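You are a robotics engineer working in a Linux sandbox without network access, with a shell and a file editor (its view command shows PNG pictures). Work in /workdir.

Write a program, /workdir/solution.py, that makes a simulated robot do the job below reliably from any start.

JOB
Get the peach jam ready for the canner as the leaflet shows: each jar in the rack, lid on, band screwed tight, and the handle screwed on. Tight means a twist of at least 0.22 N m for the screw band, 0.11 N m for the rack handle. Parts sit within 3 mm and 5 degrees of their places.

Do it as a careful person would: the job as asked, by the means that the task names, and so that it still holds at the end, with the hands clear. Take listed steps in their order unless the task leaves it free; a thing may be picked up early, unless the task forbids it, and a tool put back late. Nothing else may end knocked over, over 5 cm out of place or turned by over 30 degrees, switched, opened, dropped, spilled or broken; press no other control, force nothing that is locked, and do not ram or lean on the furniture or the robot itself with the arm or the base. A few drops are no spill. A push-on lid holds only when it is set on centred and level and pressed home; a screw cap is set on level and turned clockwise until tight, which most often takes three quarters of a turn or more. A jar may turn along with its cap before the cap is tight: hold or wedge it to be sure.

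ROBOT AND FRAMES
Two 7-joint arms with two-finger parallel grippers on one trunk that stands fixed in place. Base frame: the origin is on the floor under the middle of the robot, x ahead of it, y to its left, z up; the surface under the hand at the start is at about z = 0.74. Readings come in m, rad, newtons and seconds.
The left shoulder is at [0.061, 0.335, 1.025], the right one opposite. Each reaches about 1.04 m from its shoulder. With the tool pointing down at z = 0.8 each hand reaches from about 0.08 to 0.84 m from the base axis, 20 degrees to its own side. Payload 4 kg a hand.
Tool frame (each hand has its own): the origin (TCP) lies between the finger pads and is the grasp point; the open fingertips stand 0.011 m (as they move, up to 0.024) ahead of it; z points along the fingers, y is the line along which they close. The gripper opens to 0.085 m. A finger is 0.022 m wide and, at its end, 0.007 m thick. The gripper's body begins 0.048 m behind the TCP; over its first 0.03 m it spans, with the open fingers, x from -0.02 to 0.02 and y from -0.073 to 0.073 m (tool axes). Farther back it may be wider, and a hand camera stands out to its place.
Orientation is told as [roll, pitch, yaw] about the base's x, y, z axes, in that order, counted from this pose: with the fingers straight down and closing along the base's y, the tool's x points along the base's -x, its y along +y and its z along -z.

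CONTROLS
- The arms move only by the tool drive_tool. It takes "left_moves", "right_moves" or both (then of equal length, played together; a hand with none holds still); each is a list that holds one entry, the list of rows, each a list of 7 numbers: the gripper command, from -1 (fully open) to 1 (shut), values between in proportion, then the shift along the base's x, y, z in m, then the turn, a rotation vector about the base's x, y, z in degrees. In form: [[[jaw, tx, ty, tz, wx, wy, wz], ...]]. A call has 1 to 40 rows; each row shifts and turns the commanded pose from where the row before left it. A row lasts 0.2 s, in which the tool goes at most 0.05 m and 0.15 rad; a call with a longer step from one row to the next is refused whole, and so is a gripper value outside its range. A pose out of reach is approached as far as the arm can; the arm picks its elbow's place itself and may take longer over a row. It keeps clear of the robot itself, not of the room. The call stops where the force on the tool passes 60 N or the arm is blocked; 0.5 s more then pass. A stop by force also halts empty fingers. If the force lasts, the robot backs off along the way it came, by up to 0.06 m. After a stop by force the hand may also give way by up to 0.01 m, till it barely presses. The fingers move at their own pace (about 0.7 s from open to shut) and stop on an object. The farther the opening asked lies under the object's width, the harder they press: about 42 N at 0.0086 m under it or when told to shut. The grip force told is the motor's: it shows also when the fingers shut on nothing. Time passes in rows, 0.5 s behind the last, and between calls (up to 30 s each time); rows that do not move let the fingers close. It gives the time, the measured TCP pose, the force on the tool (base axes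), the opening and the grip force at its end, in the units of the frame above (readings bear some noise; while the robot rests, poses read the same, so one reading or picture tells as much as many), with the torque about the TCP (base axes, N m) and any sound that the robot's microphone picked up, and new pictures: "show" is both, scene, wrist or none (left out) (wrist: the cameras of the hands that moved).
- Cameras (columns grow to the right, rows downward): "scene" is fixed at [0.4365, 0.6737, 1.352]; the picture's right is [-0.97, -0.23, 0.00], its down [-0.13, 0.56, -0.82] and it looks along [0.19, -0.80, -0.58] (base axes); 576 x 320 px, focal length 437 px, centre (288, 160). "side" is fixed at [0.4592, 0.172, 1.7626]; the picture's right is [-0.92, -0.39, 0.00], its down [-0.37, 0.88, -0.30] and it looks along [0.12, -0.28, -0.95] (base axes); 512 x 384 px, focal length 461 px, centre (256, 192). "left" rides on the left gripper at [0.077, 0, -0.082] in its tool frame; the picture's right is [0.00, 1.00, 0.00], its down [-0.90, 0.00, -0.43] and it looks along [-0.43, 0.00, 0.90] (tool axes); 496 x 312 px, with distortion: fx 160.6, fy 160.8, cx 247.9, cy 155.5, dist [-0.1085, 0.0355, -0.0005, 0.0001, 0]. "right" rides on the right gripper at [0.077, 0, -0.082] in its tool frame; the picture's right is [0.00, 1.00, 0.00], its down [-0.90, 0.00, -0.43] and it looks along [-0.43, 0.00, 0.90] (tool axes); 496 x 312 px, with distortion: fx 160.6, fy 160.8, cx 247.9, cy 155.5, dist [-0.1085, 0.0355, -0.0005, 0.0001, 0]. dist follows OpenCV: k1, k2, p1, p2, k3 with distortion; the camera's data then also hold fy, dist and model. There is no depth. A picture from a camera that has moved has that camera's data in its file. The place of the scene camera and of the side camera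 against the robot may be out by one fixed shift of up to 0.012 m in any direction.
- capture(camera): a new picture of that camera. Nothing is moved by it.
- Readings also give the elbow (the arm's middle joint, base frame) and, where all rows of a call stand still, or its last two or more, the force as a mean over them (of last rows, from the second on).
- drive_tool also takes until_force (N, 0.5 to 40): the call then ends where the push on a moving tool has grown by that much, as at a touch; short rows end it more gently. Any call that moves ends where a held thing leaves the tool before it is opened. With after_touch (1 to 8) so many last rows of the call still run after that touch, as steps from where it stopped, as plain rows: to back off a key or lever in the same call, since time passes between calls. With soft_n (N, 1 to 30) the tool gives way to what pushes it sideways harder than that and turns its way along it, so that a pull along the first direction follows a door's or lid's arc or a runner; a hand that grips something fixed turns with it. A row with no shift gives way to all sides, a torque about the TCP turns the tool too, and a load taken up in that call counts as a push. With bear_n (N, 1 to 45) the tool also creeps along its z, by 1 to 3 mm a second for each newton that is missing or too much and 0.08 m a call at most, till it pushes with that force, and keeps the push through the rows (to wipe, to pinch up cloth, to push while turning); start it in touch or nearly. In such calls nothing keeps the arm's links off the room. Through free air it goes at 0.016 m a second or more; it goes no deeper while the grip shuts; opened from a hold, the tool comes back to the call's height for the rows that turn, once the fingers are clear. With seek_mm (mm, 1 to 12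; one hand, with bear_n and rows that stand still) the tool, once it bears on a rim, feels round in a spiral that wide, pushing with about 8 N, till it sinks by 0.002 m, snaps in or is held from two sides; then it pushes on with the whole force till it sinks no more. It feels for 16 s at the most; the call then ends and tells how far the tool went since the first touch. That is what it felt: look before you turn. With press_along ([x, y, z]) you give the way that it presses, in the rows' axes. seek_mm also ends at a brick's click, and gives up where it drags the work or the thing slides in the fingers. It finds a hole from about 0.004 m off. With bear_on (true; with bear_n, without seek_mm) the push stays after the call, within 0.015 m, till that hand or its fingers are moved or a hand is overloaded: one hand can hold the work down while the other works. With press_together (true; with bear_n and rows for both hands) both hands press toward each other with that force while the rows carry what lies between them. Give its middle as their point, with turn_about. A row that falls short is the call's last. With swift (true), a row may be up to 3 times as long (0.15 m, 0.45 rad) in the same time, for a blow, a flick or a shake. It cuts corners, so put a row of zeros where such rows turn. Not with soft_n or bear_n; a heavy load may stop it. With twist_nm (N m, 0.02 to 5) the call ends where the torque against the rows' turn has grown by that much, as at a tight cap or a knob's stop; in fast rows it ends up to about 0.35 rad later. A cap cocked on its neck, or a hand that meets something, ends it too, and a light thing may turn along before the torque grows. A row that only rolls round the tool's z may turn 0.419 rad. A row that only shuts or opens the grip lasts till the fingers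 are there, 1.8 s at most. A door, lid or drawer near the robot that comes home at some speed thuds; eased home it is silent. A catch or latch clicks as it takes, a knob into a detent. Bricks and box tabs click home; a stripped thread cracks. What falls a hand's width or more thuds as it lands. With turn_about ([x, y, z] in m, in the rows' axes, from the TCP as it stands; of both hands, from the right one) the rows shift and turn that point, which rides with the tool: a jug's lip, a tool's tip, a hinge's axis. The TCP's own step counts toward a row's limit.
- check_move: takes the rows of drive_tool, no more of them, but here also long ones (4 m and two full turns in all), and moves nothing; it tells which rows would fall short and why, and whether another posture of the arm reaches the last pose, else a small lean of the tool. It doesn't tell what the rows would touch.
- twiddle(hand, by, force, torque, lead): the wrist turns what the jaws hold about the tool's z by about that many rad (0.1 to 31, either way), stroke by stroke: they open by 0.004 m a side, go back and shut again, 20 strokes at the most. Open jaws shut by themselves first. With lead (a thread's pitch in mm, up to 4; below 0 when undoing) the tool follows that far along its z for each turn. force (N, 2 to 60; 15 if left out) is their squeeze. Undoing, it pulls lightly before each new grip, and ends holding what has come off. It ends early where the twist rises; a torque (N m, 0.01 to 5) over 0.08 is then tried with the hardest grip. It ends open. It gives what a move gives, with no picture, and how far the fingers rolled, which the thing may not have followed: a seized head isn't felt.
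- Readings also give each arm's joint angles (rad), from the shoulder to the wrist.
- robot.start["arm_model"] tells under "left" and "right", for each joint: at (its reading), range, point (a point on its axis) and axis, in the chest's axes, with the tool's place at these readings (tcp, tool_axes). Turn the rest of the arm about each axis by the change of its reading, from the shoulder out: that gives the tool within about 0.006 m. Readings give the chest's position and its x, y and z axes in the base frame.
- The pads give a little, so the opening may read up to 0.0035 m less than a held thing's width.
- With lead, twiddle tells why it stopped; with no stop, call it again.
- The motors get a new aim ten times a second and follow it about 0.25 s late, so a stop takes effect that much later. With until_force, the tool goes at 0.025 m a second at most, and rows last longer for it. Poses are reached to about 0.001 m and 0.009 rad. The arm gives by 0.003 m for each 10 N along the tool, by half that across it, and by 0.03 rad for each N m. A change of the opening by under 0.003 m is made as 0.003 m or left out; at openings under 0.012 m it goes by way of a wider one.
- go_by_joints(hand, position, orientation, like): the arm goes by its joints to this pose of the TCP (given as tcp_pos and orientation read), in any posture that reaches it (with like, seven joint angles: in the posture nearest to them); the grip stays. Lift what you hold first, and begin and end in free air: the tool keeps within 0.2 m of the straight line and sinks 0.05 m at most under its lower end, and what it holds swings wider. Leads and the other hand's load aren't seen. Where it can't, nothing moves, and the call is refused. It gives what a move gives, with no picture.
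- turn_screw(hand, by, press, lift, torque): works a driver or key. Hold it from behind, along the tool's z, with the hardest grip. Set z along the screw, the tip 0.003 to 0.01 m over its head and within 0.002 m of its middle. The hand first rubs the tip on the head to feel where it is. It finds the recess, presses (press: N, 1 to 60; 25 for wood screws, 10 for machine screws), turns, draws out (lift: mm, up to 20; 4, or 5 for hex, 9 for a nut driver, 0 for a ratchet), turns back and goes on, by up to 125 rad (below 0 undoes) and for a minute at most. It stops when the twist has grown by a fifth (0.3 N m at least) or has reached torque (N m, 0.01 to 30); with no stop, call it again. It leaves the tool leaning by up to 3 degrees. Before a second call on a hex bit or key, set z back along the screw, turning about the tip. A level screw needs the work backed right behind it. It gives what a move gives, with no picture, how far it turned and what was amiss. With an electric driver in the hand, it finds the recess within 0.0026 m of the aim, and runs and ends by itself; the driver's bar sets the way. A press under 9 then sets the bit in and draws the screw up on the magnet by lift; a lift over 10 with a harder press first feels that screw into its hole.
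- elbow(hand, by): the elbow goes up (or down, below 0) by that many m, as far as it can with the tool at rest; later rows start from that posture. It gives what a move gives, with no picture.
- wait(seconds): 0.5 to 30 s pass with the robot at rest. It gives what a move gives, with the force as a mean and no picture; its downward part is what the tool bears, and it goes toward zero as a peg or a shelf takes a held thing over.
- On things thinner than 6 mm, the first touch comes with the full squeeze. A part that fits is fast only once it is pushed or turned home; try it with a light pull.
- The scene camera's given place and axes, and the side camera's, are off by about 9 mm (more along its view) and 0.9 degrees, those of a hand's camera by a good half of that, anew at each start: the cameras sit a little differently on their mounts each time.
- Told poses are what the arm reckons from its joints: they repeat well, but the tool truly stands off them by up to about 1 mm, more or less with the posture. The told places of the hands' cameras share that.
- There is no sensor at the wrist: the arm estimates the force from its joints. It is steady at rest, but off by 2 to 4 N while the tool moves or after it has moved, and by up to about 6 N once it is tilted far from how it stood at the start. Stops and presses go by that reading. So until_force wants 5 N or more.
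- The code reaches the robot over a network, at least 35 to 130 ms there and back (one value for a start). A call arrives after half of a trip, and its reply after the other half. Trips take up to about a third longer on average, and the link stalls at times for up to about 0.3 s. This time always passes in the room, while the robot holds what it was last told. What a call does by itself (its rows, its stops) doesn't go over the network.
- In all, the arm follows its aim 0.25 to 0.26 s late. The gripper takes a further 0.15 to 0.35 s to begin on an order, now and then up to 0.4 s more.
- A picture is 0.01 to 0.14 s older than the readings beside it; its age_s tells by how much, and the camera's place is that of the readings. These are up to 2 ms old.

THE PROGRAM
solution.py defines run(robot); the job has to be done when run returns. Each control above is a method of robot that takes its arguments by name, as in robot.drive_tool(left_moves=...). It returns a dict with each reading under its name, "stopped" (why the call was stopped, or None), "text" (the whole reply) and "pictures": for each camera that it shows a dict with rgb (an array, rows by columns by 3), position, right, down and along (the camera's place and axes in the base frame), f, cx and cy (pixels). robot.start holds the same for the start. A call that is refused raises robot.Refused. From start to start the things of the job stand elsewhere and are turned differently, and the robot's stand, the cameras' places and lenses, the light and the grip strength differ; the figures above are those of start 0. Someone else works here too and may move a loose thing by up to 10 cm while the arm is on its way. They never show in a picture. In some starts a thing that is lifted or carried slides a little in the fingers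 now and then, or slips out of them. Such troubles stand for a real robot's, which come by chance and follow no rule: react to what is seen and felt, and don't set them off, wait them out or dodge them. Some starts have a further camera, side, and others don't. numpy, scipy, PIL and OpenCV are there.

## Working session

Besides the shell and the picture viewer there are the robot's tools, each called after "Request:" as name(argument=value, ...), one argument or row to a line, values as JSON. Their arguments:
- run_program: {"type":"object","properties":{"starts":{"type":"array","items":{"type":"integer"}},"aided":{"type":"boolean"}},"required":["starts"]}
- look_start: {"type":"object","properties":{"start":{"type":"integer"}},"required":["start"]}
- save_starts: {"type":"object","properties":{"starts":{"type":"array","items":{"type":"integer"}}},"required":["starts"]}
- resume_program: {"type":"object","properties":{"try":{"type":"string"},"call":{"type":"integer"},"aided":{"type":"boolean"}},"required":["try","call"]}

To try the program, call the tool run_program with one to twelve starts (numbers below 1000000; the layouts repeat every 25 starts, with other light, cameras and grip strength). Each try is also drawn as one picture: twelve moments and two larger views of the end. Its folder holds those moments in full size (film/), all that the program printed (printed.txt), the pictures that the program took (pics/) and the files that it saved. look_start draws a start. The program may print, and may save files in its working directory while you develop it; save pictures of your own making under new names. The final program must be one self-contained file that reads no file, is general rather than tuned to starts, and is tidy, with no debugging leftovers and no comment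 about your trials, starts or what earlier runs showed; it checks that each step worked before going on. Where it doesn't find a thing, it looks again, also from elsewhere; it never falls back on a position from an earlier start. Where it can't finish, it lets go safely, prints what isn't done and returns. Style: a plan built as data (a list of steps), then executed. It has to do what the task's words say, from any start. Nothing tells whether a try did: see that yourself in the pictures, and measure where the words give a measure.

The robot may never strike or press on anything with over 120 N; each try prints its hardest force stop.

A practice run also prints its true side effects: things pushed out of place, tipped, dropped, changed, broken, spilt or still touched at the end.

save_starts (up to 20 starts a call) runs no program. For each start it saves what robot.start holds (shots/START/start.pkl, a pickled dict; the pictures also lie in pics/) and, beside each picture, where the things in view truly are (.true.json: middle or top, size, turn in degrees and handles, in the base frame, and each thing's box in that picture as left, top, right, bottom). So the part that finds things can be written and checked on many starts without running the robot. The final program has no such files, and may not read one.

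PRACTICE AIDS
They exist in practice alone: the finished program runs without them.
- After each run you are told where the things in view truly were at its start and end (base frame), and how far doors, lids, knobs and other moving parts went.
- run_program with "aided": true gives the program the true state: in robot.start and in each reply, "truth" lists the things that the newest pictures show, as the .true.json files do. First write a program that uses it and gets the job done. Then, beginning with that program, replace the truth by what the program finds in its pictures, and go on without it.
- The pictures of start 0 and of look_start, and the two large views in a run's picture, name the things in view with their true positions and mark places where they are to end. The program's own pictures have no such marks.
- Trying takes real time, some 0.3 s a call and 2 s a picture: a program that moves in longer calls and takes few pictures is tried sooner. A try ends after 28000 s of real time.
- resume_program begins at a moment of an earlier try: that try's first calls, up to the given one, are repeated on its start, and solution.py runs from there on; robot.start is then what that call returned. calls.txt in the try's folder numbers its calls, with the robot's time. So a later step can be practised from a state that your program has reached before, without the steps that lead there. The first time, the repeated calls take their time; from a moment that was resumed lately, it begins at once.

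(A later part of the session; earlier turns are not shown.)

```bash
cd /workdir && cat src/20_arm.py src/30_camera.py
```

```text
# ---------------------------------------------------------------------------
# The arms
# ---------------------------------------------------------------------------

ROWS_PER_CALL = 40
ROW_SHIFT = 0.04
ROW_TURN = 7.5
MIDDLE_YAW = 160.0
PRESS_DOWN = dict(bear_n=8.0, press_along=[0.0, 0.0, -1.0])
UPPER_ARM = 0.42
ARM_LENGTH = 0.722


def between(start, goal, shift=ROW_SHIFT, turn=ROW_TURN):
    """Evenly spaced poses that lead from start to goal."""
    way, swing = goal.point - start.point, goal.angles - start.angles
    count = int(np.ceil(max(np.linalg.norm(way) / shift, np.linalg.norm(swing) / turn, 1.0)))
    return [Pose(start.point + way * k / count, *(start.angles + swing * k / count).tolist())
            for k in range(1, count + 1)]


def path_through(corners):
    return [pose for start, goal in zip(corners, corners[1:]) for pose in between(start, goal)]


class Link:
    """The robot's controls, with the newest of each reading."""

    def __init__(self, robot):
        self.robot = robot
        self.readings = dict(robot.start)

    def call(self, control, **arguments):
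        try:
            reply = getattr(self.robot, control)(**arguments)
        except self.robot.Refused as refusal:
            raise Trouble(f"{control} was refused: {refusal}") from refusal
        self.readings.update(reply)
        return reply


class Arm:
    def __init__(self, link, side):
        self.link, self.side = link, side
        self.sign = 1.0 if side == "left" else -1.0
        self.shoulder = np.array([0.061, 0.335 * self.sign, 1.025])
        self.home = Pose(np.array([0.47, 0.48 * self.sign, 0.96]), 170.0 * self.sign)
        self.yaws = [self.sign * yaw for yaw in range(-20, 331, 10)]
        self.opening = MAX_OPENING
        self.mount = np.zeros(6)
        self.load = None
        self.load_width = 0.0
        self.taken_at = None

    def read(self, name):
        return np.array(self.link.readings[f"{self.side}_{name}"], dtype=float)

    @property
    def pose(self):
        axes = Rotation.from_euler("xyz", self.read("orientation")).as_matrix() @ FINGERS_DOWN
        winding = self.sign * (MIDDLE_YAW - np.degrees(self.read("joint angles")[6]))
        return Pose.from_axes(self.read("tcp_pos"), axes, winding)

    @property
    def width(self):
        return float(self.read("width"))

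    def holds(self, width):
        return abs(self.width - width) < 0.0035 and float(self.read("finger_force")) > 5.0

    def check_load(self):
        if self.load and not self.holds(self.load_width):
            raise Trouble(f"the {self.load.kind.name} has slipped from the {self.side} hand")

    def points(self):
        """Points on the hand and on what it holds, in the tool's frame."""
        if self.load:
            return np.vstack([hand_points(self.load_width), self.load.points()])
        return hand_points(round(self.opening, 3))

    def twist_about(self, centre):
        """The torque on the tool about the vertical through centre."""
        return float(self.read("torque")[2] + np.cross(self.pose.point - centre, self.read("wrist_force"))[2])

    def winding_for(self, yaw):
        """The same yaw, wound so that it lies in the middle of the wrist's range."""
        return self.sign * MIDDLE_YAW + wrapped(yaw - self.sign * MIDDLE_YAW)

    def pose_with(self, point, x, z):
        """The pose with these axes, wound so that it lies in the middle of the wrist's range."""
        return Pose.from_axes(point, np.column_stack([x, np.cross(z, x), z]), self.sign * MIDDLE_YAW)

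    def overreach(self, pose):
        """How far the pose must be drawn level toward the shoulder (below 0: pushed away) to suit the arm."""
        wrist = pose.backed(WRIST_BEHIND).point - self.shoulder
        farthest = np.sqrt(max(ARM_LENGTH ** 2 - wrist[2] ** 2, 0.0))
        nearest = np.sqrt(max(UPPER_ARM ** 2 - (UPPER_ARM - wrist[2]) ** 2, 0.28 ** 2))
        out = np.hypot(wrist[0], wrist[1])
        return float(out - np.clip(out, nearest, farthest))

    def wrist_angle(self, pose):
        """About where the last joint stands at this pose, with the elbow up."""
        return 180.0 - self.sign * (pose.yaw - bearing(pose.backed(WRIST_BEHIND).point - self.shoulder))

    def reaches(self, *poses):
        return all(self.overreach(pose) == 0.0 and abs(self.wrist_angle(pose)) < 160.0 for pose in poses)

    def within_reach(self, pose):
        return pose.shifted(-self.overreach(pose) * heading(bearing(pose.backed(WRIST_BEHIND).point - self.shoulder)))

    def rows(self, poses):
        """The rows of drive_tool that lead from each of the poses to the next."""
        jaw = float(np.clip(1.0 - 2.0 * self.opening / MAX_OPENING, -1.0, 1.0))
        return [[jaw, *(b.point - a.point).tolist(),
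                 *Rotation.from_matrix(b.axes @ a.axes.T).as_rotvec(degrees=True).tolist()]
                for a, b in zip(poses, poses[1:])]

    def drive(self, rows, **options):
        """Play the rows. Tells why they were stopped, if they were."""
        return self.link.call("drive_tool", **{f"{self.side}_moves": [rows]}, **options)["stopped"]

    def follow(self, poses, **options):
        """Lead the tool through the poses. Tells why it was stopped, if it was."""
        for first in range(0, len(poses), ROWS_PER_CALL):
            stopped = self.drive(self.rows([self.pose, *poses[first:first + ROWS_PER_CALL]]), **options)
            if stopped:
                return stopped
        return None

    def go(self, *goals):
        """Move through free air, by way of the goals."""
        stopped = self.follow(path_through([self.pose, *goals]))
        self.check_load()
        if stopped:
            raise Trouble(f"the {self.side} hand was stopped: {stopped}")

    def is_at(self, goal, shift, turn):
        pose = self.pose
        return np.linalg.norm(pose.point - goal.point) < shift and np.abs(pose.angles - goal.angles).max() < turn

    def go_exactly(self, goal):
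        """Move through free air, and correct what is left between the tool and the goal."""
        for allowance in (1.0, 1.0, 1.0, 2.0, 3.0):
            if self.is_at(goal, 0.0005 * allowance, 0.4 * allowance):
                return
            self.go(goal)
        if not self.is_at(goal, 0.003, 2.0):
            raise Trouble(f"the {self.side} hand does not get to its pose")

    def grip(self, opening):
        self.opening = opening
        self.drive(self.rows([self.pose] * 2))

    def release(self):
        self.load = None
        self.grip(self.load_width + FINGER_ROOM)

    def feel(self, goal, beyond=0.0, force=6.0, pace=0.003):
        """Move slowly to the goal, or on beyond it, up to a touch. Tells how far short of it the tool ends."""
        way = unit(goal.point - self.pose.point)
        for _ in range(2):
            touched = self.follow(between(self.pose, goal.shifted(way * beyond), shift=pace), until_force=force)
            short = float((goal.point - self.pose.point) @ way)
            if not touched or short < 0.002:
                break
        return short

    def press(self, **options):
        """Bear down on what the tool touches."""
        self.drive(self.rows([self.pose] * 7), **PRESS_DOWN, **options)


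# ---------------------------------------------------------------------------
# Pictures of the hands' cameras
# ---------------------------------------------------------------------------

FAINT = 0.06


def contrast(change, colour):
    """A change of colour as a share of the brightness, with mere shading counted less than a change of hue."""
    hue = unit(colour + 1.0)
    shading = hue * (change * hue).sum(axis=-1, keepdims=True)
    return (change - 0.7 * shading) / (colour.mean(axis=-1, keepdims=True) + 30.0)


def warmth(colour):
    """About 0.1 for metal and paper, 0.4 for wood and over 1 for jam."""
    return np.log((colour[..., 0] + 8.0) / (colour[..., 2] + 8.0))


@lru_cache(maxsize=4)
def pixel_rays(lens, rows, columns):
    """The ray of each pixel, in the camera's frame."""
    fx, fy, cx, cy, *distortion = lens
    pixels = np.stack(np.meshgrid(np.arange(columns), np.arange(rows)), axis=-1).reshape(-1, 1, 2).astype(float)
    matrix = np.array([[fx, 0.0, cx], [0.0, fy, cy], [0.0, 0.0, 1.0]])
    flat = cv2.undistortPointsIter(pixels, matrix, np.array(distortion), None, None, (cv2.TERM_CRITERIA_COUNT, 20, 0.0))
    return np.dstack([flat.reshape(rows, columns, 2), np.ones((rows, columns))]).astype(np.float32)


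def camera_in_tool(mount):
    """The camera's place and axes in the tool's frame; mount is its shift and turn from where it should be."""
    return CAMERA_PLACE + CAMERA_AXES @ mount[:3], CAMERA_AXES @ Rotation.from_rotvec(mount[3:]).as_matrix()


@lru_cache(maxsize=32)
def hand_outline(lens, rows, columns, mount, opening):
    """The pixels that show the hand itself."""
    place, axes = camera_in_tool(np.array(mount))
    inverse = 1.0 / (pixel_rays(lens, rows, columns) @ axes.T.astype(np.float32) + 1e-9)
    covered = np.zeros((rows, columns), bool)
    for span in gripper_spans(opening):
        low, high = [(span[:, end] - place).astype(np.float32) * inverse for end in (0, 1)]
        covered |= np.maximum(np.minimum(low, high).max(axis=2), 0.0) < np.maximum(low, high).min(axis=2)
    return covered


class View:
    """A picture, and the place from which it was taken."""

    def __init__(self, picture, pose, opening, mount):
        self.lens = (picture["f"], picture["fy"], picture["cx"] - 0.5, picture["cy"] - 0.5, *picture["dist"])
        self.rgb = picture["rgb"].astype(np.float32)
        self.pose = pose
        self.remount(mount)
        self.hand = hand_outline(self.lens, *self.rgb.shape[:2], tuple(mount), round(opening, 3))
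        self.hide([])

    def remount(self, mount):
        place, axes = camera_in_tool(mount)
        self.place, self.axes = self.pose.to_base(place), self.pose.axes @ axes

    def hide(self, parts):
        """Leave out the pixels that show the hand or these parts."""
        covered = self.hand.astype(np.uint8)
        for part in parts:
            cv2.fillConvexPoly(covered, cv2.convexHull(self.project(part.points()).round().astype(np.int32)), 1)
        self.clear = 1.0 - cv2.dilate(covered, np.ones((5, 5), np.uint8)).astype(np.float32)

    def project(self, points):
        fx, fy, cx, cy, k1, k2, p1, p2, k3 = self.lens
        local = (points - self.place) @ self.axes
        x, y = [np.clip(local[..., k] / np.maximum(local[..., 2], 1e-4), -4.0, 4.0) for k in (0, 1)]
        square = x * x + y * y
        gain = 1.0 + square * (k1 + square * (k2 + square * k3))
        return np.stack([cx + fx * (x * gain + 2.0 * p1 * x * y + p2 * (square + 2.0 * x * x)),
                         cy + fy * (y * gain + p1 * (square + 2.0 * y * y) + 2.0 * p2 * x * y)], axis=-1)

    def onto(self, point, z):
        """Where the ray through a point meets this height."""
        return self.place + (point - self.place) * (z - self.place[2]) / (point[2] - self.place[2])

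    def middle(self, z):
        """The point at this height that shows in the middle of the picture."""
        return self.onto(self.place + self.axes[:, 2], z)

    def at_pixels(self, pixels):
        """The colours at a table of pixels, and which of them are in clear view."""
        pixels = pixels.astype(np.float32)
        colours = cv2.remap(self.rgb, pixels, None, cv2.INTER_CUBIC, borderMode=cv2.BORDER_REPLICATE)
        return np.maximum(colours, 0.0), cv2.remap(self.clear, pixels, None, cv2.INTER_LINEAR) > 0.99

    def sample(self, points):
        return self.at_pixels(self.project(points))

    def edges_near(self, points, tangents, span):
        """For each point of a curve: the edge within span pixels of it, its normal, and how plain it is."""
        pixels = self.project(points)
        normals = unit(self.project(points + 1e-4 * tangents) - pixels) @ [[0.0, 1.0], [-1.0, 0.0]]
        offsets = np.arange(-span - 1.0, span + 1.05, 0.1)
        colours, clear = self.at_pixels(pixels[:, None] + normals[:, None] * offsets[:, None])
        colours = cv2.GaussianBlur(colours, (0, 0), sigmaX=2.0, sigmaY=0.6)
        slope = np.linalg.norm(contrast(colours[:, 15:] - colours[:, :-15], colours.mean(axis=1, keepdims=True)), axis=2)
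        offsets = offsets[:-15] + 0.75
        crests = np.zeros_like(slope)
        crests[:, 1:-1] = slope[:, 1:-1] * (slope[:, 1:-1] >= np.maximum(slope[:, :-2], slope[:, 2:]))
        best = (np.sqrt(crests) * np.exp(-0.5 * (offsets / span) ** 2)).argmax(axis=1)
        strength = crests[np.arange(len(best)), best] ** 2
        plain = np.where(clear.all(axis=1), strength / (strength + FAINT ** 2), np.nan)
        return pixels + normals * offsets[best, None], normals, plain


def snap(view, outline, leeway, spans):
    """Fit a curve to the edges in a picture, looking for them within ever smaller spans of pixels.

    outline(x) gives the curve's points and tangents; leeway tells how far from zero each x is
    expected. Tells the best x, and the share of the curve in view that then lies on an edge.
    """
    def misses(x):
        return ((view.project(outline(x)[0]) - edges) * normals).sum(axis=1)

    def costs(x):
        miss = misses(x)
        return np.concatenate([np.sqrt(weights * np.log1p((miss / 0.5) ** 2)) * np.sign(miss), x / leeway])

    x = np.zeros(len(leeway))
    for span in spans:
        edges, normals, plain = view.edges_near(*outline(x), span)
        weights = np.nan_to_num(plain)
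        x = least_squares(costs, x, x_scale=leeway, ftol=1e-4).x
    in_view = max(np.isfinite(plain).sum(), 0.4 * len(plain))
    return x, float((weights * (np.abs(misses(x)) < 0.6)).sum() / in_view)


class Plan:
    """A picture redrawn as a map of a level square; rows run along x and columns along y."""

    def __init__(self, view, centre, half, step):
        ticks = np.arange(-round(half / step), round(half / step) + 1) * step
        self.corner, self.step = centre - [ticks[-1], ticks[-1], 0.0], step
        self.points = centre + np.dstack([*np.meshgrid(ticks, ticks, indexing="ij"), np.zeros((len(ticks),) * 2)])
        self.rgb, self.clear = view.sample(self.points)

    def at(self, row, column):
        return self.corner + np.array([row, column, 0.0]) * self.step

    def disc(self, radius):
        size = 2 * round(radius / self.step) + 1
        return cv2.getStructuringElement(cv2.MORPH_ELLIPSE, (size, size))

    def blurred(self, image, sigma):
        return cv2.GaussianBlur(image.astype(np.float32), (0, 0), sigma / self.step)

    def stencil(self, offsets, weights=1.0):
        """A kernel that takes the weighted mean over these offsets."""
        cells = np.round(offsets[:, :2] / self.step).astype(int)
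        reach = np.abs(cells).max()
        kernel = np.zeros((2 * reach + 1,) * 2, np.float32)
        np.add.at(kernel, tuple((cells + reach).T), weights / np.float32(len(cells)))
        return kernel

    def grain(self, sigma):
        """The direction of the edge at each spot, as a complex number of twice its angle, near 1 for a plain edge."""
        colour = self.blurred(self.rgb, sigma)
        slopes = [contrast(2.5 * sigma * slope, colour) for slope in np.gradient(colour, self.step, axis=(0, 1))]
        doubled = (slopes[0] + 1j * slopes[1]) ** 2
        return doubled.sum(axis=2) / (np.abs(doubled).sum(axis=2) + FAINT ** 2) * self.clear

    def support(self, grain, offsets, normals):
        """For a curve shifted to each spot: the share of it that lies on edges of the right direction."""
        doubled = (normals[:, 0] + 1j * normals[:, 1]) ** 2
        agreement = sum(correlate(part(grain), self.stencil(offsets, part(doubled))) for part in (np.real, np.imag))
        return agreement / np.maximum(correlate(self.clear, self.stencil(offsets)), 0.6)

    def peaks(self, score, least, spacing):
        """The places and heights of the score's peaks, the highest first."""
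        rows, columns = np.nonzero((score >= cv2.dilate(score, self.disc(spacing))) & (score > least))
        return sorted(((self.at(*cell), float(score[cell])) for cell in zip(rows, columns)), key=lambda peak: -peak[1])

    def best(self, scores):
        """For pairs of a label and a map of scores: each top score, its place and its label; the highest first."""
        tops = [(float(score.max()), self.at(*np.unravel_index(score.argmax(), score.shape)), label)
                for label, score in scores]
        return sorted(tops, key=lambda top: -top[0])


def correlate(image, kernel):
    return cv2.filter2D(image.astype(np.float32), -1, kernel, borderType=cv2.BORDER_CONSTANT)


# ---------------------------------------------------------------------------
# Seeing the rack
# ---------------------------------------------------------------------------

def darkness(plan):
    """How much darker each spot is than what lies round it, for spots the size of the rack's holes."""
    grey = plan.rgb.mean(axis=2)
    around = cv2.morphologyEx(grey, cv2.MORPH_CLOSE, plan.disc(0.007))
    return (around - grey) / (around + 5.0) * plan.clear


def see_holes(view, centre):
    """The middles of the round, dark spots that may be holes of a rack at this place."""
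    plan = Plan(view, centre, Rack.RADIUS + 0.012, 0.0005)
    dark = darkness(plan)
    spots = (dark > np.maximum(0.5 * cv2.dilate(dark, plan.disc(0.003)), 0.2)).astype(np.uint8)
    count, labels, stats, middles = cv2.connectedComponentsWithStats(spots)
    clear = cv2.erode(plan.clear.astype(np.uint8), plan.disc(0.001))
    holes = []
    for label in range(1, count):
        if 0.6 < stats[label, cv2.CC_STAT_AREA] * plan.step ** 2 / (np.pi * Rack.HOLE_RADIUS ** 2) < 1.6:
            cells = np.nonzero(labels == label)
            narrow, wide = np.linalg.eigvalsh(np.cov(cells))
            if wide < 1.5 * narrow and clear[cells].all():
                holes.append(plan.at(*middles[label][::-1]))
    return np.array(holes).reshape(-1, 3)


def fit_rack(view, rack):
    """The rack's exact place from a rough one, with the holes that agree on it and their numbers."""
    holes = see_holes(view, rack.centre) @ [1.0, 1j, 0.0]
    pattern = Rack(np.zeros(3), 0.0).holes() @ [1.0, 1j, 0.0]
    centre, turn = complex(*rack.centre[:2]), np.exp(1j * np.radians(rack.yaw))
    for within in (0.006, 0.004, 0.0025, 0.002):
        gaps = np.abs(holes[:, None] - (centre + turn * pattern))
        near = gaps.min(axis=1) < within
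        if near.sum() < 5:
            return rack, [], []
        seen, numbers = holes[near], gaps.argmin(axis=1)[near]
        turn, centre = np.linalg.lstsq(np.vander(pattern[numbers], 2), seen, rcond=None)[0]
    turn /= abs(turn)
    centre = (seen - turn * pattern[numbers]).mean()
    rack = Rack(np.array([centre.real, centre.imag, RACK_FLOOR]), rack.yaw + wrapped(np.angle(turn, deg=True) - rack.yaw))
    return rack, np.array([[hole.real, hole.imag, RACK_FLOOR] for hole in seen]), numbers


def find_rack(view, around, reach, near_yaw=0.0):
    """The rack, by the pattern of its holes, within reach of a place; or None."""
    plan = Plan(view, at_height(around, RACK_FLOOR), reach + Rack.RADIUS, 0.0015)
    dark = darkness(plan)
    spots = np.minimum(plan.blurred(dark, 0.0025) - plan.blurred(dark, 0.005), 0.15)
    guesses = plan.best((yaw, correlate(spots, plan.stencil(Rack(np.zeros(3), yaw).holes())))
                        for yaw in near_yaw + np.arange(-45.0, 45.0, 2.5))
    fits = [fit_rack(view, Rack(centre, yaw)) for _, centre, yaw in guesses[:3]]
    rack, holes, _ = max(fits, key=lambda fit: len(fit[1]))
    return rack if len(holes) >= 12 else None


def track_rack(view, rack):
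    """The rack, looked for first where it was; or None."""
    near, holes, _ = fit_rack(view, rack)
    if len(holes) >= 8 and apart(near.centre, rack.centre) < 0.004 and abs(near.yaw - rack.yaw) < 3.0:
        return near
    return find_rack(view, rack.centre, 0.11, rack.yaw)


def fit_mount(views, rack):
    """How the camera sits on the hand, and where the rack is, so that all views agree on the holes."""
    def placed(x):
        return Rack(rack.centre + [x[6], x[7], 0.0], rack.yaw + np.degrees(x[8]))

    def misses(x):
        for view in views:
            view.remount(x[:6])
        holes = placed(x).holes()
        return np.concatenate([view.project(holes[numbers]) - pixels for view, pixels, numbers in sightings]).ravel()

    x = np.zeros(9)
    for needed in (2, len(views) - 1):
        racks = [(view, find_rack(view, placed(x).centre, 0.03, rack.yaw)) for view in views]
        fits = [(view, *fit_rack(view, seen)[1:]) for view, seen in racks if seen]
        sightings = [(view, view.project(holes), numbers) for view, holes, numbers in fits if len(holes)]
        if len(sightings) < needed:
            raise Trouble("the rack's holes are not to be seen")
        x = least_squares(misses, x, loss="soft_l1", f_scale=0.3, x_scale=0.001).x
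    if max(np.median(np.abs(miss)) for miss in np.array_split(misses(x), 2 * len(sightings))) > 1.0:
        raise Trouble("the views of the rack do not agree")
    return x[:6], placed(x)
```

```bash
cd /workdir && cat src/32_parts.py
```

```text
# ---------------------------------------------------------------------------
# Seeing the board and the leaflet
# ---------------------------------------------------------------------------

def square_outline(half, yaw):
    """Points on the sides of a level square round the origin, and the outward normals there."""
    steps = np.linspace(-0.92, 0.92, 40)[:, None] * half
    sides = [yaw + 90.0 * k for k in range(4)]
    return (np.vstack([half * heading(side) + steps * heading(side + 90.0) for side in sides]),
            np.repeat([heading(side) for side in sides], len(steps), axis=0))


def see_board(view):
    """The likeliest place of the board in a picture from above, by its square rim; and how plainly it shows."""
    plan = Plan(view, view.middle(BOARD_RIM), 0.2 + Board.HALF, 0.0025)
    grain = plan.grain(0.003)
    support, centre, yaw = plan.best((yaw, plan.support(grain, *square_outline(Board.HALF, yaw)))
                                     for yaw in np.arange(-45.0, 45.0, 2.5))[0]

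    def outline(x):
        points, normals = square_outline(Board.HALF + x[3], yaw + x[2])
        return centre + [x[0], x[1], 0.0] + points, np.cross(UP, normals)

    x, fit = snap(view, outline, np.array([0.005, 0.005, 2.0, 0.001]), (2.0, 1.5))
    colours, clear = view.sample(centre + square_outline(0.11, yaw)[0][None])
    wooden = (warmth(colours[clear]) > 0.28).sum() > 0.8 * clear.sum()
    return Board(centre + [x[0], x[1], 0.0], yaw + x[2]), (support + fit) / 2 * wooden


def find_board(views):
    board, plainness = max(map(see_board, views), key=lambda sighting: sighting[1])
    return board if plainness > 0.72 else None


def find_leaflet(views, rack):
    """The leaflet behind the rack, by its lower edge: a long line with wood before it and paper behind; or None."""
    paper = 0.0
    for view in views:
        plan = Plan(view, at_height(rack.centre + [0.15, 0.0, 0.0], TABLE), 0.15 + LEAFLET_HALF, 0.003)
        white = (warmth(plan.rgb) < 0.28) & (plan.rgb.mean(axis=2) > 0.7 * np.median(view.rgb))
        paper = paper + np.where(white, 1.0, -1.0) * plan.clear
    steps = np.linspace(-LEAFLET_HALF, LEAFLET_HALF, 140)[:, None]
    depths = np.array([-0.012, -0.008, -0.003, 0.003, 0.006, 0.009])

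    def score(facing):
        offsets = np.vstack([depth * heading(facing) + steps * heading(facing + 90.0) for depth in depths])
        return correlate(np.sign(paper), plan.stencil(offsets, np.repeat(np.sign(depths), len(steps))))

    support, middle, facing = plan.best((facing, score(facing)) for facing in np.arange(-30.0, 31.0, 1.0))[0]
    return leaflet_solid(middle, facing) if support > 0.5 else None


# ---------------------------------------------------------------------------
# Seeing round parts that stand upright
# ---------------------------------------------------------------------------

# The circles that show on each kind, as (radius, height over the foot, degrees of arc round the far side).
RIMS = {JAR: ((0.0215, 0.0535, 360.0),),
        LID: ((0.0256, 0.003, 360.0),),
        BAND: ((0.0208, 0.014, 360.0), (0.0275, 0.0135, 220.0)),
        HANDLE: ((0.0155, 0.111, 360.0),)}
JAM_BOTTOM = (-0.0244, 0.005, 140.0)    # a radius below 0 stands for the near side
GOOD_FIT = 0.45
FAINT_FIT = 0.3


def rims_shown(view, part):
    sight = part.foot - view.place
    from_close_by = np.linalg.norm(sight) < 0.18 and np.hypot(*sight[:2]) > 0.04
    return RIMS[part.kind] + ((JAM_BOTTOM,) if part.kind is JAR and from_close_by else ())


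def rim_outline(view, part, rims, swell=0.0):
    """Points on these circles of a part, and the tangents there."""
    away = unit(np.cross(part.axis, np.cross(part.foot - view.place, part.axis)))
    points, tangents = [], []
    for radius, height, arc in rims:
        angles = np.radians(np.arange(2.5 - arc / 2, arc / 2, 5.0))[:, None]
        out = np.cos(angles) * away + np.sin(angles) * np.cross(part.axis, away)
        points.append(part.along(height) + (radius + swell) * out)
        tangents.append(np.cross(part.axis, out))
    return np.vstack(points), np.vstack(tangents)


def rim_peaks(view, kind, foot, reach, least):
    """Upright parts that may stand within reach of a foot and level with it, each with its support."""
    middle = foot + UP * RIMS[kind][0][1]
    pixel = min(np.linalg.norm(middle - view.place) / view.lens[0], 0.0018)
    plan = Plan(view, middle, reach + 0.032, max(0.5 * pixel, reach / 250.0))
    out = spokes(UP, 180)
    score = plan.support(plan.grain(0.8 * pixel), np.vstack([radius * out for radius, _, _ in RIMS[kind]]),
                         np.vstack([out for _ in RIMS[kind]]))
    return [(Part(kind, at_height(place, foot[2])), support)
            for place, support in plan.peaks(score, least, 0.004) if apart(place, foot) < reach]


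def fit_upright(view, part):
    """An upright part of known height, fitted to the edges near it; and how well it fits."""
    def moved(x):
        return Part(part.kind, part.foot + [x[0], x[1], 0.0], part.axis)

    rims, leeway = rims_shown(view, part), np.array([0.005, 0.005, 0.0001])
    x, fit = snap(view, lambda x: rim_outline(view, moved(x), rims, x[2]), leeway, (1.5, 1.2))
    return moved(x), fit


def fit_free(view, part):
    """A part between the fingers that may have slid or tipped there, fitted to the edges near it."""
    def moved(x):
        axis = Rotation.from_rotvec(view.pose.axes[:, 1] * x[3], degrees=True).apply(part.axis)
        return Part(part.kind, part.top + view.pose.axes @ x[:3] - axis * part.kind.height, axis)

    rims, leeway = rims_shown(view, part), np.array([0.005, 0.001, 0.005, 4.0])
    x, fit = snap(view, lambda x: rim_outline(view, moved(x), rims), leeway, (2.0, 1.5, 1.2))
    return moved(x), fit


def looks_like(view, part):
    """Whether the part is in clear view, with the colours of its kind inside, on and round its rim."""
    radius, height, _ = RIMS[part.kind][0]
    tones = []
    for shares, least in (((0.2, 0.45, 0.7), 0.95), ((1.1, 1.2), 0.7), ((1.55, 1.7), 0.4)):
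        colours, clear = view.sample(np.array([part.along(height) + radius * share * spokes(UP, 32) for share in shares]))
        if clear.mean() < least:
            return False
        tones.append((np.median(warmth(colours[clear])), np.median(colours[clear])))
    (inner_warmth, inner_light), (rim_warmth, rim_light), (outer_warmth, outer_light) = tones
    jam = inner_warmth > 0.85 and inner_light > 30.0
    bare = inner_warmth < 0.3 and outer_warmth > inner_warmth + 0.12
    return {JAR: jam,
            LID: bare and inner_light > 0.65 * outer_light,
            HANDLE: bare and inner_light < 0.75 * outer_light,
            BAND: not jam and not bare and (rim_warmth > 0.5 or rim_light > 1.2 * inner_light)}[part.kind]


def see_upright(view, scene, around, reach):
    """The loose parts that stand within reach of a place, each with how plainly it shows."""
    sightings = []
    for kind, level in ((JAR, TRAY_FLOOR), (LID, PEG_TOP - 0.006), (BAND, TRAY_FLOOR), (HANDLE, TRAY_FLOOR)):
        height = RIMS[kind][0][1]
        if view.place[2] < level + height + 0.06:
            continue
        for part, support in rim_peaks(view, kind, at_height(around, level), reach, 0.5)[:16]:
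            rest = scene.rest_for(kind, part.foot)
            part.foot = at_height(view.onto(part.along(height), rest + height), rest)
            if scene.is_open_table(part.foot) and angle_between(view.place - part.top, UP) < 55.0:
                part, fit = fit_upright(view, part)
                if support + fit > 1.15 and looks_like(view, part):
                    sightings.append((part, (support + fit) / 2))
    return sightings


def take_stock(sightings, scene, least):
    """Fill the scene with the most credible of the sightings, as far as parts are missing there."""
    def credit(part, plainness):
        agreeing = sum(other.kind is part.kind and np.linalg.norm(other.top - part.top) < 0.008
                       for other, _ in sightings if other is not part)
        return plainness + 0.1 * min(agreeing, 2) - 0.12 * scene.is_unusual(part)

    scene.strays = []
    scene.loose = [part for part in scene.loose if apart(part.foot, scene.rack.centre) < Rack.RADIUS]
    for part, plainness in sorted(sightings, key=lambda sighting: -credit(*sighting)):
        if credit(part, plainness) > least and scene.missing(part.kind) > 0 and not scene.loose_near(part):
            scene.loose.append(part)


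def warmth_on(view, part, radii, share=50):
    """The warmth that this share (in per cent) of some circles on a part's top stays under."""
    height = RIMS[part.kind][0][1]
    colours, clear = view.sample(np.array([part.along(height) + radius * spokes(UP, 32) for radius in radii]))
    return float(np.percentile(warmth(colours[clear]), share)) if clear.any() else np.nan


def is_there(view, part, fit):
    """Whether a part that fits so well is really there: it needs its jam, its bare face or its golden ring too."""
    face = warmth_on(view, part, (0.004, 0.01, 0.015))
    if part.kind is LID:
        return fit > FAINT_FIT and face < 0.37
    if part.kind is BAND:
        return fit > GOOD_FIT and warmth_on(view, part, (0.023, 0.0245), share=80) > 0.42
    return fit > GOOD_FIT and (part.kind is HANDLE or face > 0.6)


def measure(view, part, within=0.004):
    """A part that should be about here, as the picture shows it; or None."""
    guesses = [part] + [guess for guess, _ in rim_peaks(view, part.kind, part.foot, within, 0.3)]
    seen, fit = max((fit_upright(view, guess) for guess in guesses),
                    key=lambda entry: entry[1] - 20.0 * apart(entry[0].foot, part.foot))
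    return seen if is_there(view, seen, fit) and apart(seen.foot, part.foot) < within else None


def measure_freely(view, part):
    """A part between the fingers that may also be higher or lower than thought, or tipped; or None."""
    steady, steady_fit = fit_upright(view, part)
    guesses = [steady]
    if steady_fit < 0.65:
        for rise in (0.0, -0.004, 0.004, -0.008, -0.012):
            guesses += [guess for guess, _ in rim_peaks(view, part.kind, part.foot + UP * rise, 0.015, 0.3)
                        if abs((guess.foot - part.foot) @ view.pose.axes[:, 1]) < 0.003][:2]
    free, fit = max((fit_free(view, guess) for guess in guesses),
                    key=lambda entry: entry[1] - 10.0 * np.linalg.norm(entry[0].top - part.top))
    if steady_fit > max(fit - 0.12, GOOD_FIT):
        return steady
    return free if fit > GOOD_FIT else None


# ---------------------------------------------------------------------------
# Seeing the handle
# ---------------------------------------------------------------------------

KNOB_MIDDLE = 0.105


def handle_outline(view, handle):
    """Points on the handle's outline and the tangents there: the sides of its pieces, and the rims of both ends."""
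    points, tangents = [], []
    for radius, low, high in HANDLE.profile:
        sight = handle.along((low + high) / 2) - view.place
        side = unit(np.cross(handle.axis, sight))
        heights = np.arange(low + 0.003, high - 0.002, 0.002)[:, None]
        for sign in (-1.0, 1.0):
            points.append(handle.along(heights) + sign * radius * side)
            tangents.append(np.tile(handle.axis, (len(heights), 1)))
        if radius > 0.008:
            onward = np.cross(side, handle.axis) * np.sign(-sight @ handle.axis)
            angles = np.radians(np.arange(-80.0, 81.0, 10.0))[:, None]
            for height, sign in ((low, -1.0), (high, 1.0)):
                out = sign * np.cos(angles) * onward + np.sin(angles) * side
                points.append(handle.along(height) + (radius - 0.0005) * out)
                tangents.append(np.cross(handle.axis, out))
    return np.vstack(points), np.vstack(tangents)


def shifted_handle(handle, shift, turn):
    """The handle after a shift and a turn about the place where the fingers take it."""
    axis = Rotation.from_rotvec(turn, degrees=True).apply(handle.axis)
    return Part(HANDLE, handle.along(HANDLE.grip_height) + shift - axis * HANDLE.grip_height, axis)


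def fit_handle(view, handle, shifts, turns, length=HANDLE.height):
    """The handle, fitted to the edges along so much of its length; and how well it fits.

    The shifts and turns are the ways in which it may be off, each as long as is to be expected.
    """
    def moved(x):
        return shifted_handle(handle, x[:len(shifts)] @ shifts, x[len(shifts):] @ turns)

    points = handle_outline(view, handle)[0]
    heights = (points - handle.foot) @ handle.axis
    off_knob = np.linalg.norm(np.cross(unit(points - view.place), handle.along(KNOB_MIDDLE) - view.place), axis=1)
    shown = (heights < length + 0.001) & ((off_knob > 0.018) | (heights > KNOB_MIDDLE - 0.01))
    x, fit = snap(view, lambda x: [table[shown] for table in handle_outline(view, moved(x))],
                  np.ones(len(shifts) + len(turns)), (3.0, 2.0, 1.5))
    return moved(x), fit


def measure_lying_handle(view, handle, scene):
    """The handle that lies about here with each end on what is under it, and how well it fits."""
    for _ in range(2):
        socket, knob = [view.onto(end, scene.floor_at(end) + radius)
                        for end, radius in ((handle.foot, 0.01), (handle.along(KNOB_MIDDLE), 0.016))]
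        axis = unit(knob - socket)
        handle, fit = fit_handle(view, Part(HANDLE, knob - axis * KNOB_MIDDLE, axis),
                                 np.diag([0.005, 0.005, 0.0002]), np.diag([0.2, 0.2, 3.0]))
    return handle, fit


def measure_held_handle(view, handle):
    """The handle in the fingers, by its socket: it may have tipped about their line or slid along its shaft; or None."""
    hinge = view.pose.axes[:, 1]
    shifts = np.array([0.0005 * hinge, 0.0003 * np.cross(hinge, handle.axis), 0.0015 * handle.axis])
    fits = []
    for turn in np.arange(-15.0, 15.1, 2.5):
        guess = shifted_handle(handle, 0.0, hinge * turn)
        seen, fit = fit_handle(view, guess, shifts, 5.0 * hinge[None], length=0.025)
        fits.append((fit - 0.01 * angle_between(seen.axis, handle.axis), seen))
    fit, seen = max(fits, key=lambda entry: entry[0])
    return seen if fit > GOOD_FIT else None


def shaft_support(view, handle):
    """The share of the shaft that shows as a strip of bare metal."""
    heights = np.linspace(0.004, 0.088, 22)[:, None]
    side = unit(np.cross(handle.axis, handle.foot - view.place))
    colours, clear = view.sample(np.array([handle.along(heights) + offset * side for offset in (0.0, -0.01, 0.01)]))
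    middle, *sides = warmth(colours)
    return float((np.clip((np.minimum(*sides) - middle) / 0.12, 0.0, 1.0) * (middle > -0.2) * clear.all(axis=0)).mean())


def see_lying_handle(view, scene, around, reach):
    """Where the handle may lie within reach of a place, by its black knob and bare shaft; with how plainly it shows."""
    plan = Plan(view, at_height(around, TABLE + 0.016), reach + 0.03, 0.002)
    grey = plan.rgb.mean(axis=2)
    dark = np.clip(2.0 - 2.0 * grey / (np.median(grey[plan.clear]) + 1.0), 0.0, 1.0)
    black = dark * (np.abs(warmth(plan.rgb) - 0.08) < 0.28) * plan.clear
    axes = [unit(heading(angle) + UP * 0.06) for angle in range(0, 360, 2)]
    sightings = []
    for spot, _ in plan.peaks(plan.blurred(black, 0.006) - plan.blurred(black, 0.02), 0.13, 0.008)[:16]:
        if scene.is_open_table(spot, margin=0.0):
            knob = view.onto(spot, scene.floor_at(spot) + 0.016)
            guess = max((Part(HANDLE, knob - axis * KNOB_MIDDLE, axis) for axis in axes),
                        key=lambda guess: shaft_support(view, guess))
            if shaft_support(view, guess) > 0.4:
                handle, fit = measure_lying_handle(view, guess, scene)
                if fit > GOOD_FIT and shaft_support(view, handle) > 0.65:
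                    sightings.append((handle, fit + 0.3 * shaft_support(view, handle)))
    return sightings


def locate_handle(view, handle, scene):
    """The loose handle that should be about here, as a close picture shows it; or None."""
    if handle.lean < 20.0:
        return measure(view, handle, within=0.012)
    seen, fit = measure_lying_handle(view, handle, scene)
    sightings = see_lying_handle(view, scene, handle.along(KNOB_MIDDLE), 0.05)
    if fit > 0.35 and shaft_support(view, seen) > 0.8:
        sightings.append((seen, fit + 0.3 * shaft_support(view, seen)))
    return max(sightings, key=lambda sighting: sighting[1])[0] if sightings else None


def see_loose(view, scene, around, reach):
    return see_upright(view, scene, around, reach) + see_lying_handle(view, scene, around, reach)
```

```bash
cd /workdir && cat src/40_bench.py src/50_steps.py
```

```text
# ---------------------------------------------------------------------------
# Moving about and looking
# ---------------------------------------------------------------------------

TRAVEL_ROOM = 0.012
LOOK_HEIGHT = 0.065
STRAIGHT_DOWN = -25.5
HOME_JOINTS = [-0.35, 0.4, 0.0, 1.65, 0.0, 1.1, 0.5]
RACK_SPOTS = ((0.62, 0.08), (0.7, 0.16), (0.52, 0.04))
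SURVEY_SPOTS = ((0.52, 0.28), (0.72, 0.24), (0.62, 0.42), (0.48, 0.1), (0.8, 0.36), (0.66, 0.08), (0.48, 0.46))
CALIBRATION_VIEWS = ((180.0, -25.0, 0.17, 0.0), (125.0, -12.0, 0.2, 0.06), (150.0, -40.0, 0.22, -0.07),
                     (235.0, -15.0, 0.15, -0.03), (200.0, -35.0, 0.24, 0.1))


def looking_at(target, yaw, tilt, distance, aside=0.0):
    """The pose from which the hand's camera sees a target, so far to the right of its picture's middle."""
    return Pose.putting(CAMERA_PLACE + CAMERA_AXES @ [aside, -0.02, distance], target, yaw, tilt)


class Bench:
    """The two arms at the table, and what they know of it."""

    def __init__(self, robot):
        self.link = Link(robot)
        self.left, self.right = Arm(self.link, "left"), Arm(self.link, "right")
        self.scene = Scene()
        self.slot_in_work = None

    def other(self, arm):
        return self.right if arm is self.left else self.left

    def arms_for(self, place):
        """Both arms, the nearer one first."""
        return sorted((self.left, self.right), key=lambda arm: apart(arm.shoulder, place))

    def arms_at_hand(self):
        """Both arms, first the one that is out over the table."""
        return sorted((self.left, self.right), key=lambda arm: -apart(arm.pose.point, arm.home.point))

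    def route(self, arm, goal):
        """The corners of a way to the goal: up, across and down, as low as the things allow."""
        other = self.other(arm)
        solids = self.scene.solids() + self.scene.floors() + hand_solids(other.pose, other.width)
        start, points = arm.pose, arm.points()
        for height in np.arange(max(start.point[2], goal.point[2]), 1.2, 0.015):
            level = [start.raised_to(height), *between(start.raised_to(height), goal.raised_to(height))]
            level = [arm.within_reach(pose) for pose in level]
            if all(room_around(pose.to_base(points), solids, TRAVEL_ROOM) >= TRAVEL_ROOM for pose in level):
                return [*level, goal]
        raise Trouble(f"the {arm.side} hand has no free way")

    def travel(self, arm, goal):
        arm.go(*self.route(arm, goal))
        if not arm.is_at(goal, 0.004, 2.5):
            arm.go_exactly(goal)

    def rest(self, arm):
        """Take the hand off to its own side."""
        if np.linalg.norm(arm.pose.point - arm.home.point) > 0.02:
            self.travel(arm, arm.home)

    def unfold(self, arm):
        """Take the hand off to its own side, with the elbow up and the wrist unwound."""
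        arm.go(arm.within_reach(arm.pose.raised_to(arm.home.point[2])))
        self.link.call("go_by_joints", hand=arm.side, position=arm.home.point.tolist(),
                       orientation=[0.0, 0.0, float(np.radians(arm.home.yaw))], like=HOME_JOINTS)

    def use(self, arm):
        self.rest(self.other(arm))
        return arm

    def look(self, arm):
        picture = self.link.call("capture", camera=arm.side)["pictures"][arm.side]
        return View(picture, arm.pose, arm.width, arm.mount)

    def look_from(self, arm, pose):
        """A picture from this pose, or from the nearest one over it that is free and in reach."""
        solids = self.scene.solids() + self.scene.floors()
        pose = arm.within_reach(pose)
        while room_around(pose.to_base(arm.points()), solids, TRAVEL_ROOM) < TRAVEL_ROOM:
            pose = arm.within_reach(pose.raised(0.01))
        self.travel(arm, pose)
        return self.look(arm)

    def overview(self, arm, spot):
        """A picture from high over a spot on the arm's own side."""
        arm.opening = MAX_OPENING
        place = np.array([spot[0], spot[1] * arm.sign, TABLE])
        tilt = float(np.interp(spot[0], [0.5, 0.72], [-8.0, STRAIGHT_DOWN]))
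        return self.look_from(self.use(arm), looking_at(place, 180.0 * arm.sign, tilt, 0.32))

    def best_pose(self, arm, poses, opening, solids, near_yaw, least=0.003):
        """Of the poses that the arm reaches, the one with most room and least turning; or None."""
        best, best_score = None, -np.inf
        for pose in poses:
            if arm.reaches(pose, pose.raised(LOOK_HEIGHT)) and clearance(pose, opening, self.scene.floors()) > 0.0005:
                room = min(clearance(pose.raised(up), opening, solids, 0.008) for up in (0.0, 0.02, 0.045))
                score = room * 1000.0 - abs(pose.yaw - near_yaw) / 50.0
                if room >= least and score > best_score:
                    best, best_score = pose, score
        return best

    def see_rack(self, view):
        rack = track_rack(view, self.scene.rack)
        if rack is None:
            raise Trouble("the rack is not where it was")
        self.scene.move_rack(rack)

    def find_rack(self):
        known = self.scene.rack
        for spot, arm in product(RACK_SPOTS, (self.left, self.right)):
            view = self.overview(arm, spot)
            rack = track_rack(view, known) if known else find_rack(view, view.middle(RACK_FLOOR), 0.25)
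            if rack:
                return self.scene.move_rack(rack)
        raise Trouble("the rack is not to be seen")

    def calibrate(self, arm):
        """Learn how the hand's camera sits on its mount, from pictures of the rack's holes."""
        self.use(arm).opening = MAX_OPENING
        views = [self.look_from(arm, looking_at(self.scene.rack.centre, yaw * arm.sign, tilt, distance, aside))
                 for yaw, tilt, distance, aside in CALIBRATION_VIEWS]
        arm.mount, rack = fit_mount(views, self.scene.rack)
        self.scene.move_rack(rack)

    def survey(self):
        """Look the table over from above, and from more places for as long as parts are missing."""
        scene, arms = self.scene, self.arms_at_hand()
        views = [self.overview(arm, spot) for arm in arms for spot in SURVEY_SPOTS[:2]]
        scene.leaflet = scene.leaflet or find_leaflet(views, scene.rack)
        scene.board = find_board(views) or scene.board
        sightings = [sighting for view in views for sighting in see_loose(view, scene, view.middle(TABLE), 0.32)]
        for spot in SURVEY_SPOTS[2:]:
            take_stock(sightings, scene, least=0.7)
            if not any(scene.missing(kind) for kind in (JAR, LID, BAND, HANDLE)):
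                return
            for arm in self.arms_at_hand():
                view = self.overview(arm, spot)
                scene.board = scene.board or find_board([view])
                sightings += see_loose(view, scene, view.middle(TABLE), 0.32)
        take_stock(sightings, scene, least=0.58)

    def note_neighbours(self, view, part):
        """Bring the places of the parts round this one up to date, and take note of any that are new here."""
        scene = self.scene
        for seen, plainness in see_loose(view, scene, part.foot, 0.11):
            known = scene.loose_near(seen)
            if plainness > 0.72 and not known:
                scene.strays.append(seen)
            elif plainness > 0.72 and known != [part] and len(known) == 1 and known[0].kind is seen.kind:
                known[0].foot, known[0].axis = seen.foot, seen.axis


# ---------------------------------------------------------------------------
# Bringing jars, lids and bands to their places
# ---------------------------------------------------------------------------

LAYERS = (JAR, LID, BAND)
TILTS = (0.0, -9.0, -17.0, -24.0, -30.0, -36.0)
EASY_REACH = 0.63
RACK_PULL = 0.036
LIFT = 0.035
WELL_SET = 0.0035


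def corner_drop(tilt):
    """How far a fingertip's lower corner hangs under its middle."""
    return FINGER_HALF_WIDTH * np.sin(np.radians(abs(tilt)))


def grasp_of(part, yaw, tilt, floor=TABLE):
    """The pose in which the fingers take an upright part by its sides."""
    tips = max(part.foot[2] + part.kind.grip_height, floor + 0.0015 + corner_drop(tilt))
    return Pose.putting([0.0, 0.0, tips_ahead(part.kind.width)], at_height(part.foot, tips), yaw, tilt)


class Stacking(Bench):

    def pick_pose(self, arm, part, tilt, least):
        """The best pose with this tilt in which the fingers stand round an upright part; or None."""
        scene = self.scene
        poses = [grasp_of(part, yaw, tilt, scene.floor_at(part.foot)) for yaw in arm.yaws]
        under = [stack[-1] for stack in scene.stacks if stack and apart(stack[-1].foot, part.foot) < 0.015]
        return self.best_pose(arm, poses, part.kind.opening, scene.solids(but=[part, *under]), arm.pose.yaw, least)

    def seat_of(self, kind, slot):
        stack = self.scene.stacks[slot]
        return at_height(stack[-1].foot if stack else self.scene.rack.ring(slot), kind.seat)

    def place_pose(self, arm, held, slot, near_yaw, least):
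        """The best pose that sets a held part in its place; or None."""
        poses = [held.upright_at(self.seat_of(held.kind, slot), yaw) for yaw in arm.yaws]
        solids = self.scene.solids(but=self.scene.stacks[slot])
        return self.best_pose(arm, poses, held.kind.opening, solids, near_yaw, least)

    def plan_fetch(self, parts, slot):
        """An arm, one of the parts and a grasp of it, with which the part can also be set in its place."""
        for least, part in product((0.004, 0.0015), parts):
            for arm, tilt in product(self.arms_for(part.foot), TILTS):
                pose = self.pick_pose(arm, part, tilt, least)
                if pose and self.place_pose(arm, part.in_tool(pose), slot, pose.yaw, least):
                    return arm, part, pose
        raise Trouble(f"no hand can bring a {parts[0].kind.name} to its place")

    @staticmethod
    def reach_round(arm, part, start, pose):
        """Bring the open fingers round a part, from start to pose."""
        arm.go_exactly(start)
        if arm.feel(pose, pace=0.004) > 0.003:
            raise Trouble(f"the fingers met something on their way round the {part.kind.name}")

    @staticmethod
    def close_on(arm, kind, width=None, firmly=False):
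        width = width or kind.width
        arm.grip(0.0 if firmly else width - kind.squeeze)
        if not arm.holds(width):
            raise Trouble(f"the fingers did not close on the {kind.name}")

    def take(self, arm, part, width):
        """Shut the fingers on a loose part, which centres it between them, and lift it."""
        self.close_on(arm, part.kind, width)
        arm.taken_at, arm.load, arm.load_width = arm.pose, part.in_tool(arm.pose), width
        if width == part.kind.width:
            arm.load.foot[1] = arm.load.axis[1] = 0.0
        self.scene.loose.remove(part)
        arm.go(arm.pose.raised(LIFT))

    def draw_rack(self):
        """Draw a far rack a little nearer by its stud, so that both hands get round it."""
        scene = self.scene
        pull = np.array([-min(scene.rack.centre[0] - EASY_REACH, RACK_PULL), 0.0, 0.0])
        loose = np.vstack([part.points() for part in scene.loose] + [UP])
        while pull[0] < 0.0 and Rack(scene.rack.centre + pull, 0.0).disc().gap(loose) < 0.004:
            pull[0] += 0.005
        if pull[0] > -0.008:
            return
        stud = Part(STUD, at_height(scene.rack.centre, STUD.seat))
        grasps = ((arm, self.pick_pose(arm, stud, tilt, 0.002)) for arm in self.arms_for(stud.foot) for tilt in TILTS)
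        arm, pose = next(((arm, pose) for arm, pose in grasps if pose), (None, None))
        if arm is None:
            raise Trouble("no hand gets at the rack's stud")
        self.use(arm).opening = MAX_OPENING
        self.see_rack(self.look_from(arm, pose.raised(LOOK_HEIGHT)))
        pose = pose.shifted(at_height(scene.rack.centre - stud.foot, 0.0))
        arm.opening = STUD.opening
        self.reach_round(arm, stud, pose.raised(0.02), pose)
        self.close_on(arm, STUD)
        arm.follow(between(arm.pose, pose.shifted(pull), shift=0.008))
        arm.grip(STUD.opening)
        scene.move_rack(Rack(scene.rack.centre + pull, scene.rack.yaw))
        arm.go(arm.pose.raised(LOOK_HEIGHT))
        arm.grip(MAX_OPENING)
        self.see_rack(self.look(arm))

    def pick(self, kind, slot):
        """Take up a part of this kind. Tells which arm has it."""
        parts = sorted(self.scene.parts(kind), key=lambda part: (self.scene.is_open_table(part.foot), part.foot[0]))
        if not parts:
            raise Trouble(f"no {kind.name} is to be seen")
        arm, part, pose = self.plan_fetch(parts, slot)
        for _ in range(3):
            self.use(arm).opening = kind.opening
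            view, looker, expected = self.look_from(arm, pose.raised(LOOK_HEIGHT)), arm, part.foot
            seen = measure(view, part, within=0.012)
            if seen is None:
                raise Trouble(f"the {kind.name} is not where it was")
            part.foot = seen.foot
            self.note_neighbours(view, part)
            arm, part, pose = self.plan_fetch([part], slot)
            if arm is looker and apart(expected, part.foot) < 0.005:
                break
        self.use(arm).opening = kind.opening
        over = pose.raised(part.top[2] + 0.012 - part.foot[2] - max(kind.grip_height, 0.0))
        if abs(pose.yaw - arm.pose.yaw) > 15.0 or apart(pose.point, arm.pose.point) > 0.01:
            self.travel(arm, over)
        self.reach_round(arm, part, over, pose)
        seen = measure_freely(self.look(arm), part)
        if seen is None or apart(seen.foot, part.foot) > 0.006:
            raise Trouble(f"the {kind.name} is not between the fingers")
        part.foot = at_height(seen.foot, part.foot[2])
        self.take(arm, part, kind.width)
        return arm

    def see_seat(self, arm, slot, pose):
        """Look past the held part at what it is to stand on."""
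        stack = self.scene.stacks[slot]
        for aside, turn in ((0.065, 0.0), (0.08, 25.0), (0.08, -25.0)):
            lookout = pose.shifted(aside * heading(pose.yaw)).raised(JAR_TOP + 0.025 - arm.load.kind.seat)
            view = self.look_from(arm, lookout.turned(turn, self.seat_of(JAR, slot)))
            view.hide([arm.load.in_base(view.pose)])
            rack = track_rack(view, self.scene.rack)
            if rack:
                self.scene.move_rack(rack)
            under = measure(view, stack[-1], within=0.006) if stack else None
            if under:
                for part in stack:
                    part.foot = at_height(under.foot, part.foot[2])
            if under or rack and not stack:
                return
        raise Trouble(f"the {stack[-1].kind.name if stack else 'rack'} is not where it was")

    def line_up(self, arm, seat, yaw, gap):
        """Hold the load level over its seat, and look whether it has slid in the fingers. Tells the pose that seats it."""
        pose = arm.load.upright_at(seat, yaw)
        for _ in range(3):
            arm.go_exactly(pose.raised(gap))
            seen = measure_freely(self.look(arm), arm.load.in_base(arm.pose))
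            arm.load = seen.in_tool(arm.pose) if seen else arm.load
            before, pose = pose, arm.load.upright_at(seat, yaw)
            if np.linalg.norm(pose.point - before.point) < 0.0015 and np.abs(pose.angles - before.angles).max() < 3.0:
                break
        arm.go_exactly(pose.raised(gap - 0.003))
        return pose

    def lower(self, arm, seat, pose):
        """Bring the load down onto its seat. Tells whether it sits there."""
        kind = arm.load.kind
        short = arm.feel(pose, beyond=0.005, force=5.0, pace=0.003)
        if kind is BAND:
            arm.press()
            short = arm.pose.point[2] - pose.point[2]
        arm.check_load()
        if kind is JAR:
            return short < (RING_TOP - RACK_FLOOR) / 2
        return -0.002 < short < 0.001 or measure(self.look(arm), Part(kind, seat), within=0.003) is not None

    def set_down(self, arm, slot):
        kind, stack = arm.load.kind, self.scene.stacks[slot]
        pose = self.place_pose(arm, arm.load, slot, arm.pose.yaw, least=0.0005)
        if pose is None:
            raise Trouble(f"there is no room to set the {kind.name} down")
        self.see_seat(arm, slot, pose)
        seat, gap = self.seat_of(kind, slot), (stack[-1].top[2] if stack else RING_TOP) + 0.01 - kind.seat
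        self.travel(arm, arm.load.upright_at(seat, pose.yaw).raised(gap + 0.004))
        if not any(self.lower(arm, seat, self.line_up(arm, seat, pose.yaw, gap)) for _ in range(3)):
            raise Trouble(f"the {kind.name} does not go down into its place")
        arm.release()
        seen = measure(self.look(arm), Part(kind, seat), within=WELL_SET)
        arm.go(arm.pose.raised(LOOK_HEIGHT))
        seen = seen or measure(self.look(arm), Part(kind, seat), within=WELL_SET)
        if seen is None:
            raise Trouble(f"the {kind.name} does not sit in its place")
        stack.append(seen)

    def review(self, slot):
        """Look what stands in a place of the rack after a mishap there: a part may have come off or dropped in."""
        scene, stack = self.scene, self.scene.stacks[slot]
        arm = self.use(self.arms_for(scene.rack.ring(slot))[0])
        arm.opening = MAX_OPENING
        views = [self.look_from(arm, looking_at(self.seat_of(LID, slot), yaw * arm.sign, STRAIGHT_DOWN, 0.17))
                 for yaw in (190.0, 130.0)]
        scene.loose = [part for part in scene.loose if apart(part.foot, scene.rack.ring(slot)) > 0.025]
        for layer in reversed(range(min(len(stack) + 1, len(LAYERS)))):
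            seat = self.seat_of(LAYERS[layer], slot)
            expected = stack[layer] if layer < len(stack) else Part(LAYERS[layer], seat)
            seen = next(filter(None, (measure(view, expected, within=0.02) for view in views)), None)
            if seen:
                del stack[layer:]
                (stack if apart(seen.foot, seat) < WELL_SET else scene.loose).append(seen)
                return
        del stack[1:]

    def fill(self, slot, kind):
        """Build the stack in this place of the rack up to a part of this kind."""
        stack, self.slot_in_work = self.scene.stacks[slot], slot
        while len(stack) <= LAYERS.index(kind):
            self.set_down(self.pick(LAYERS[len(stack)], slot), slot)
```

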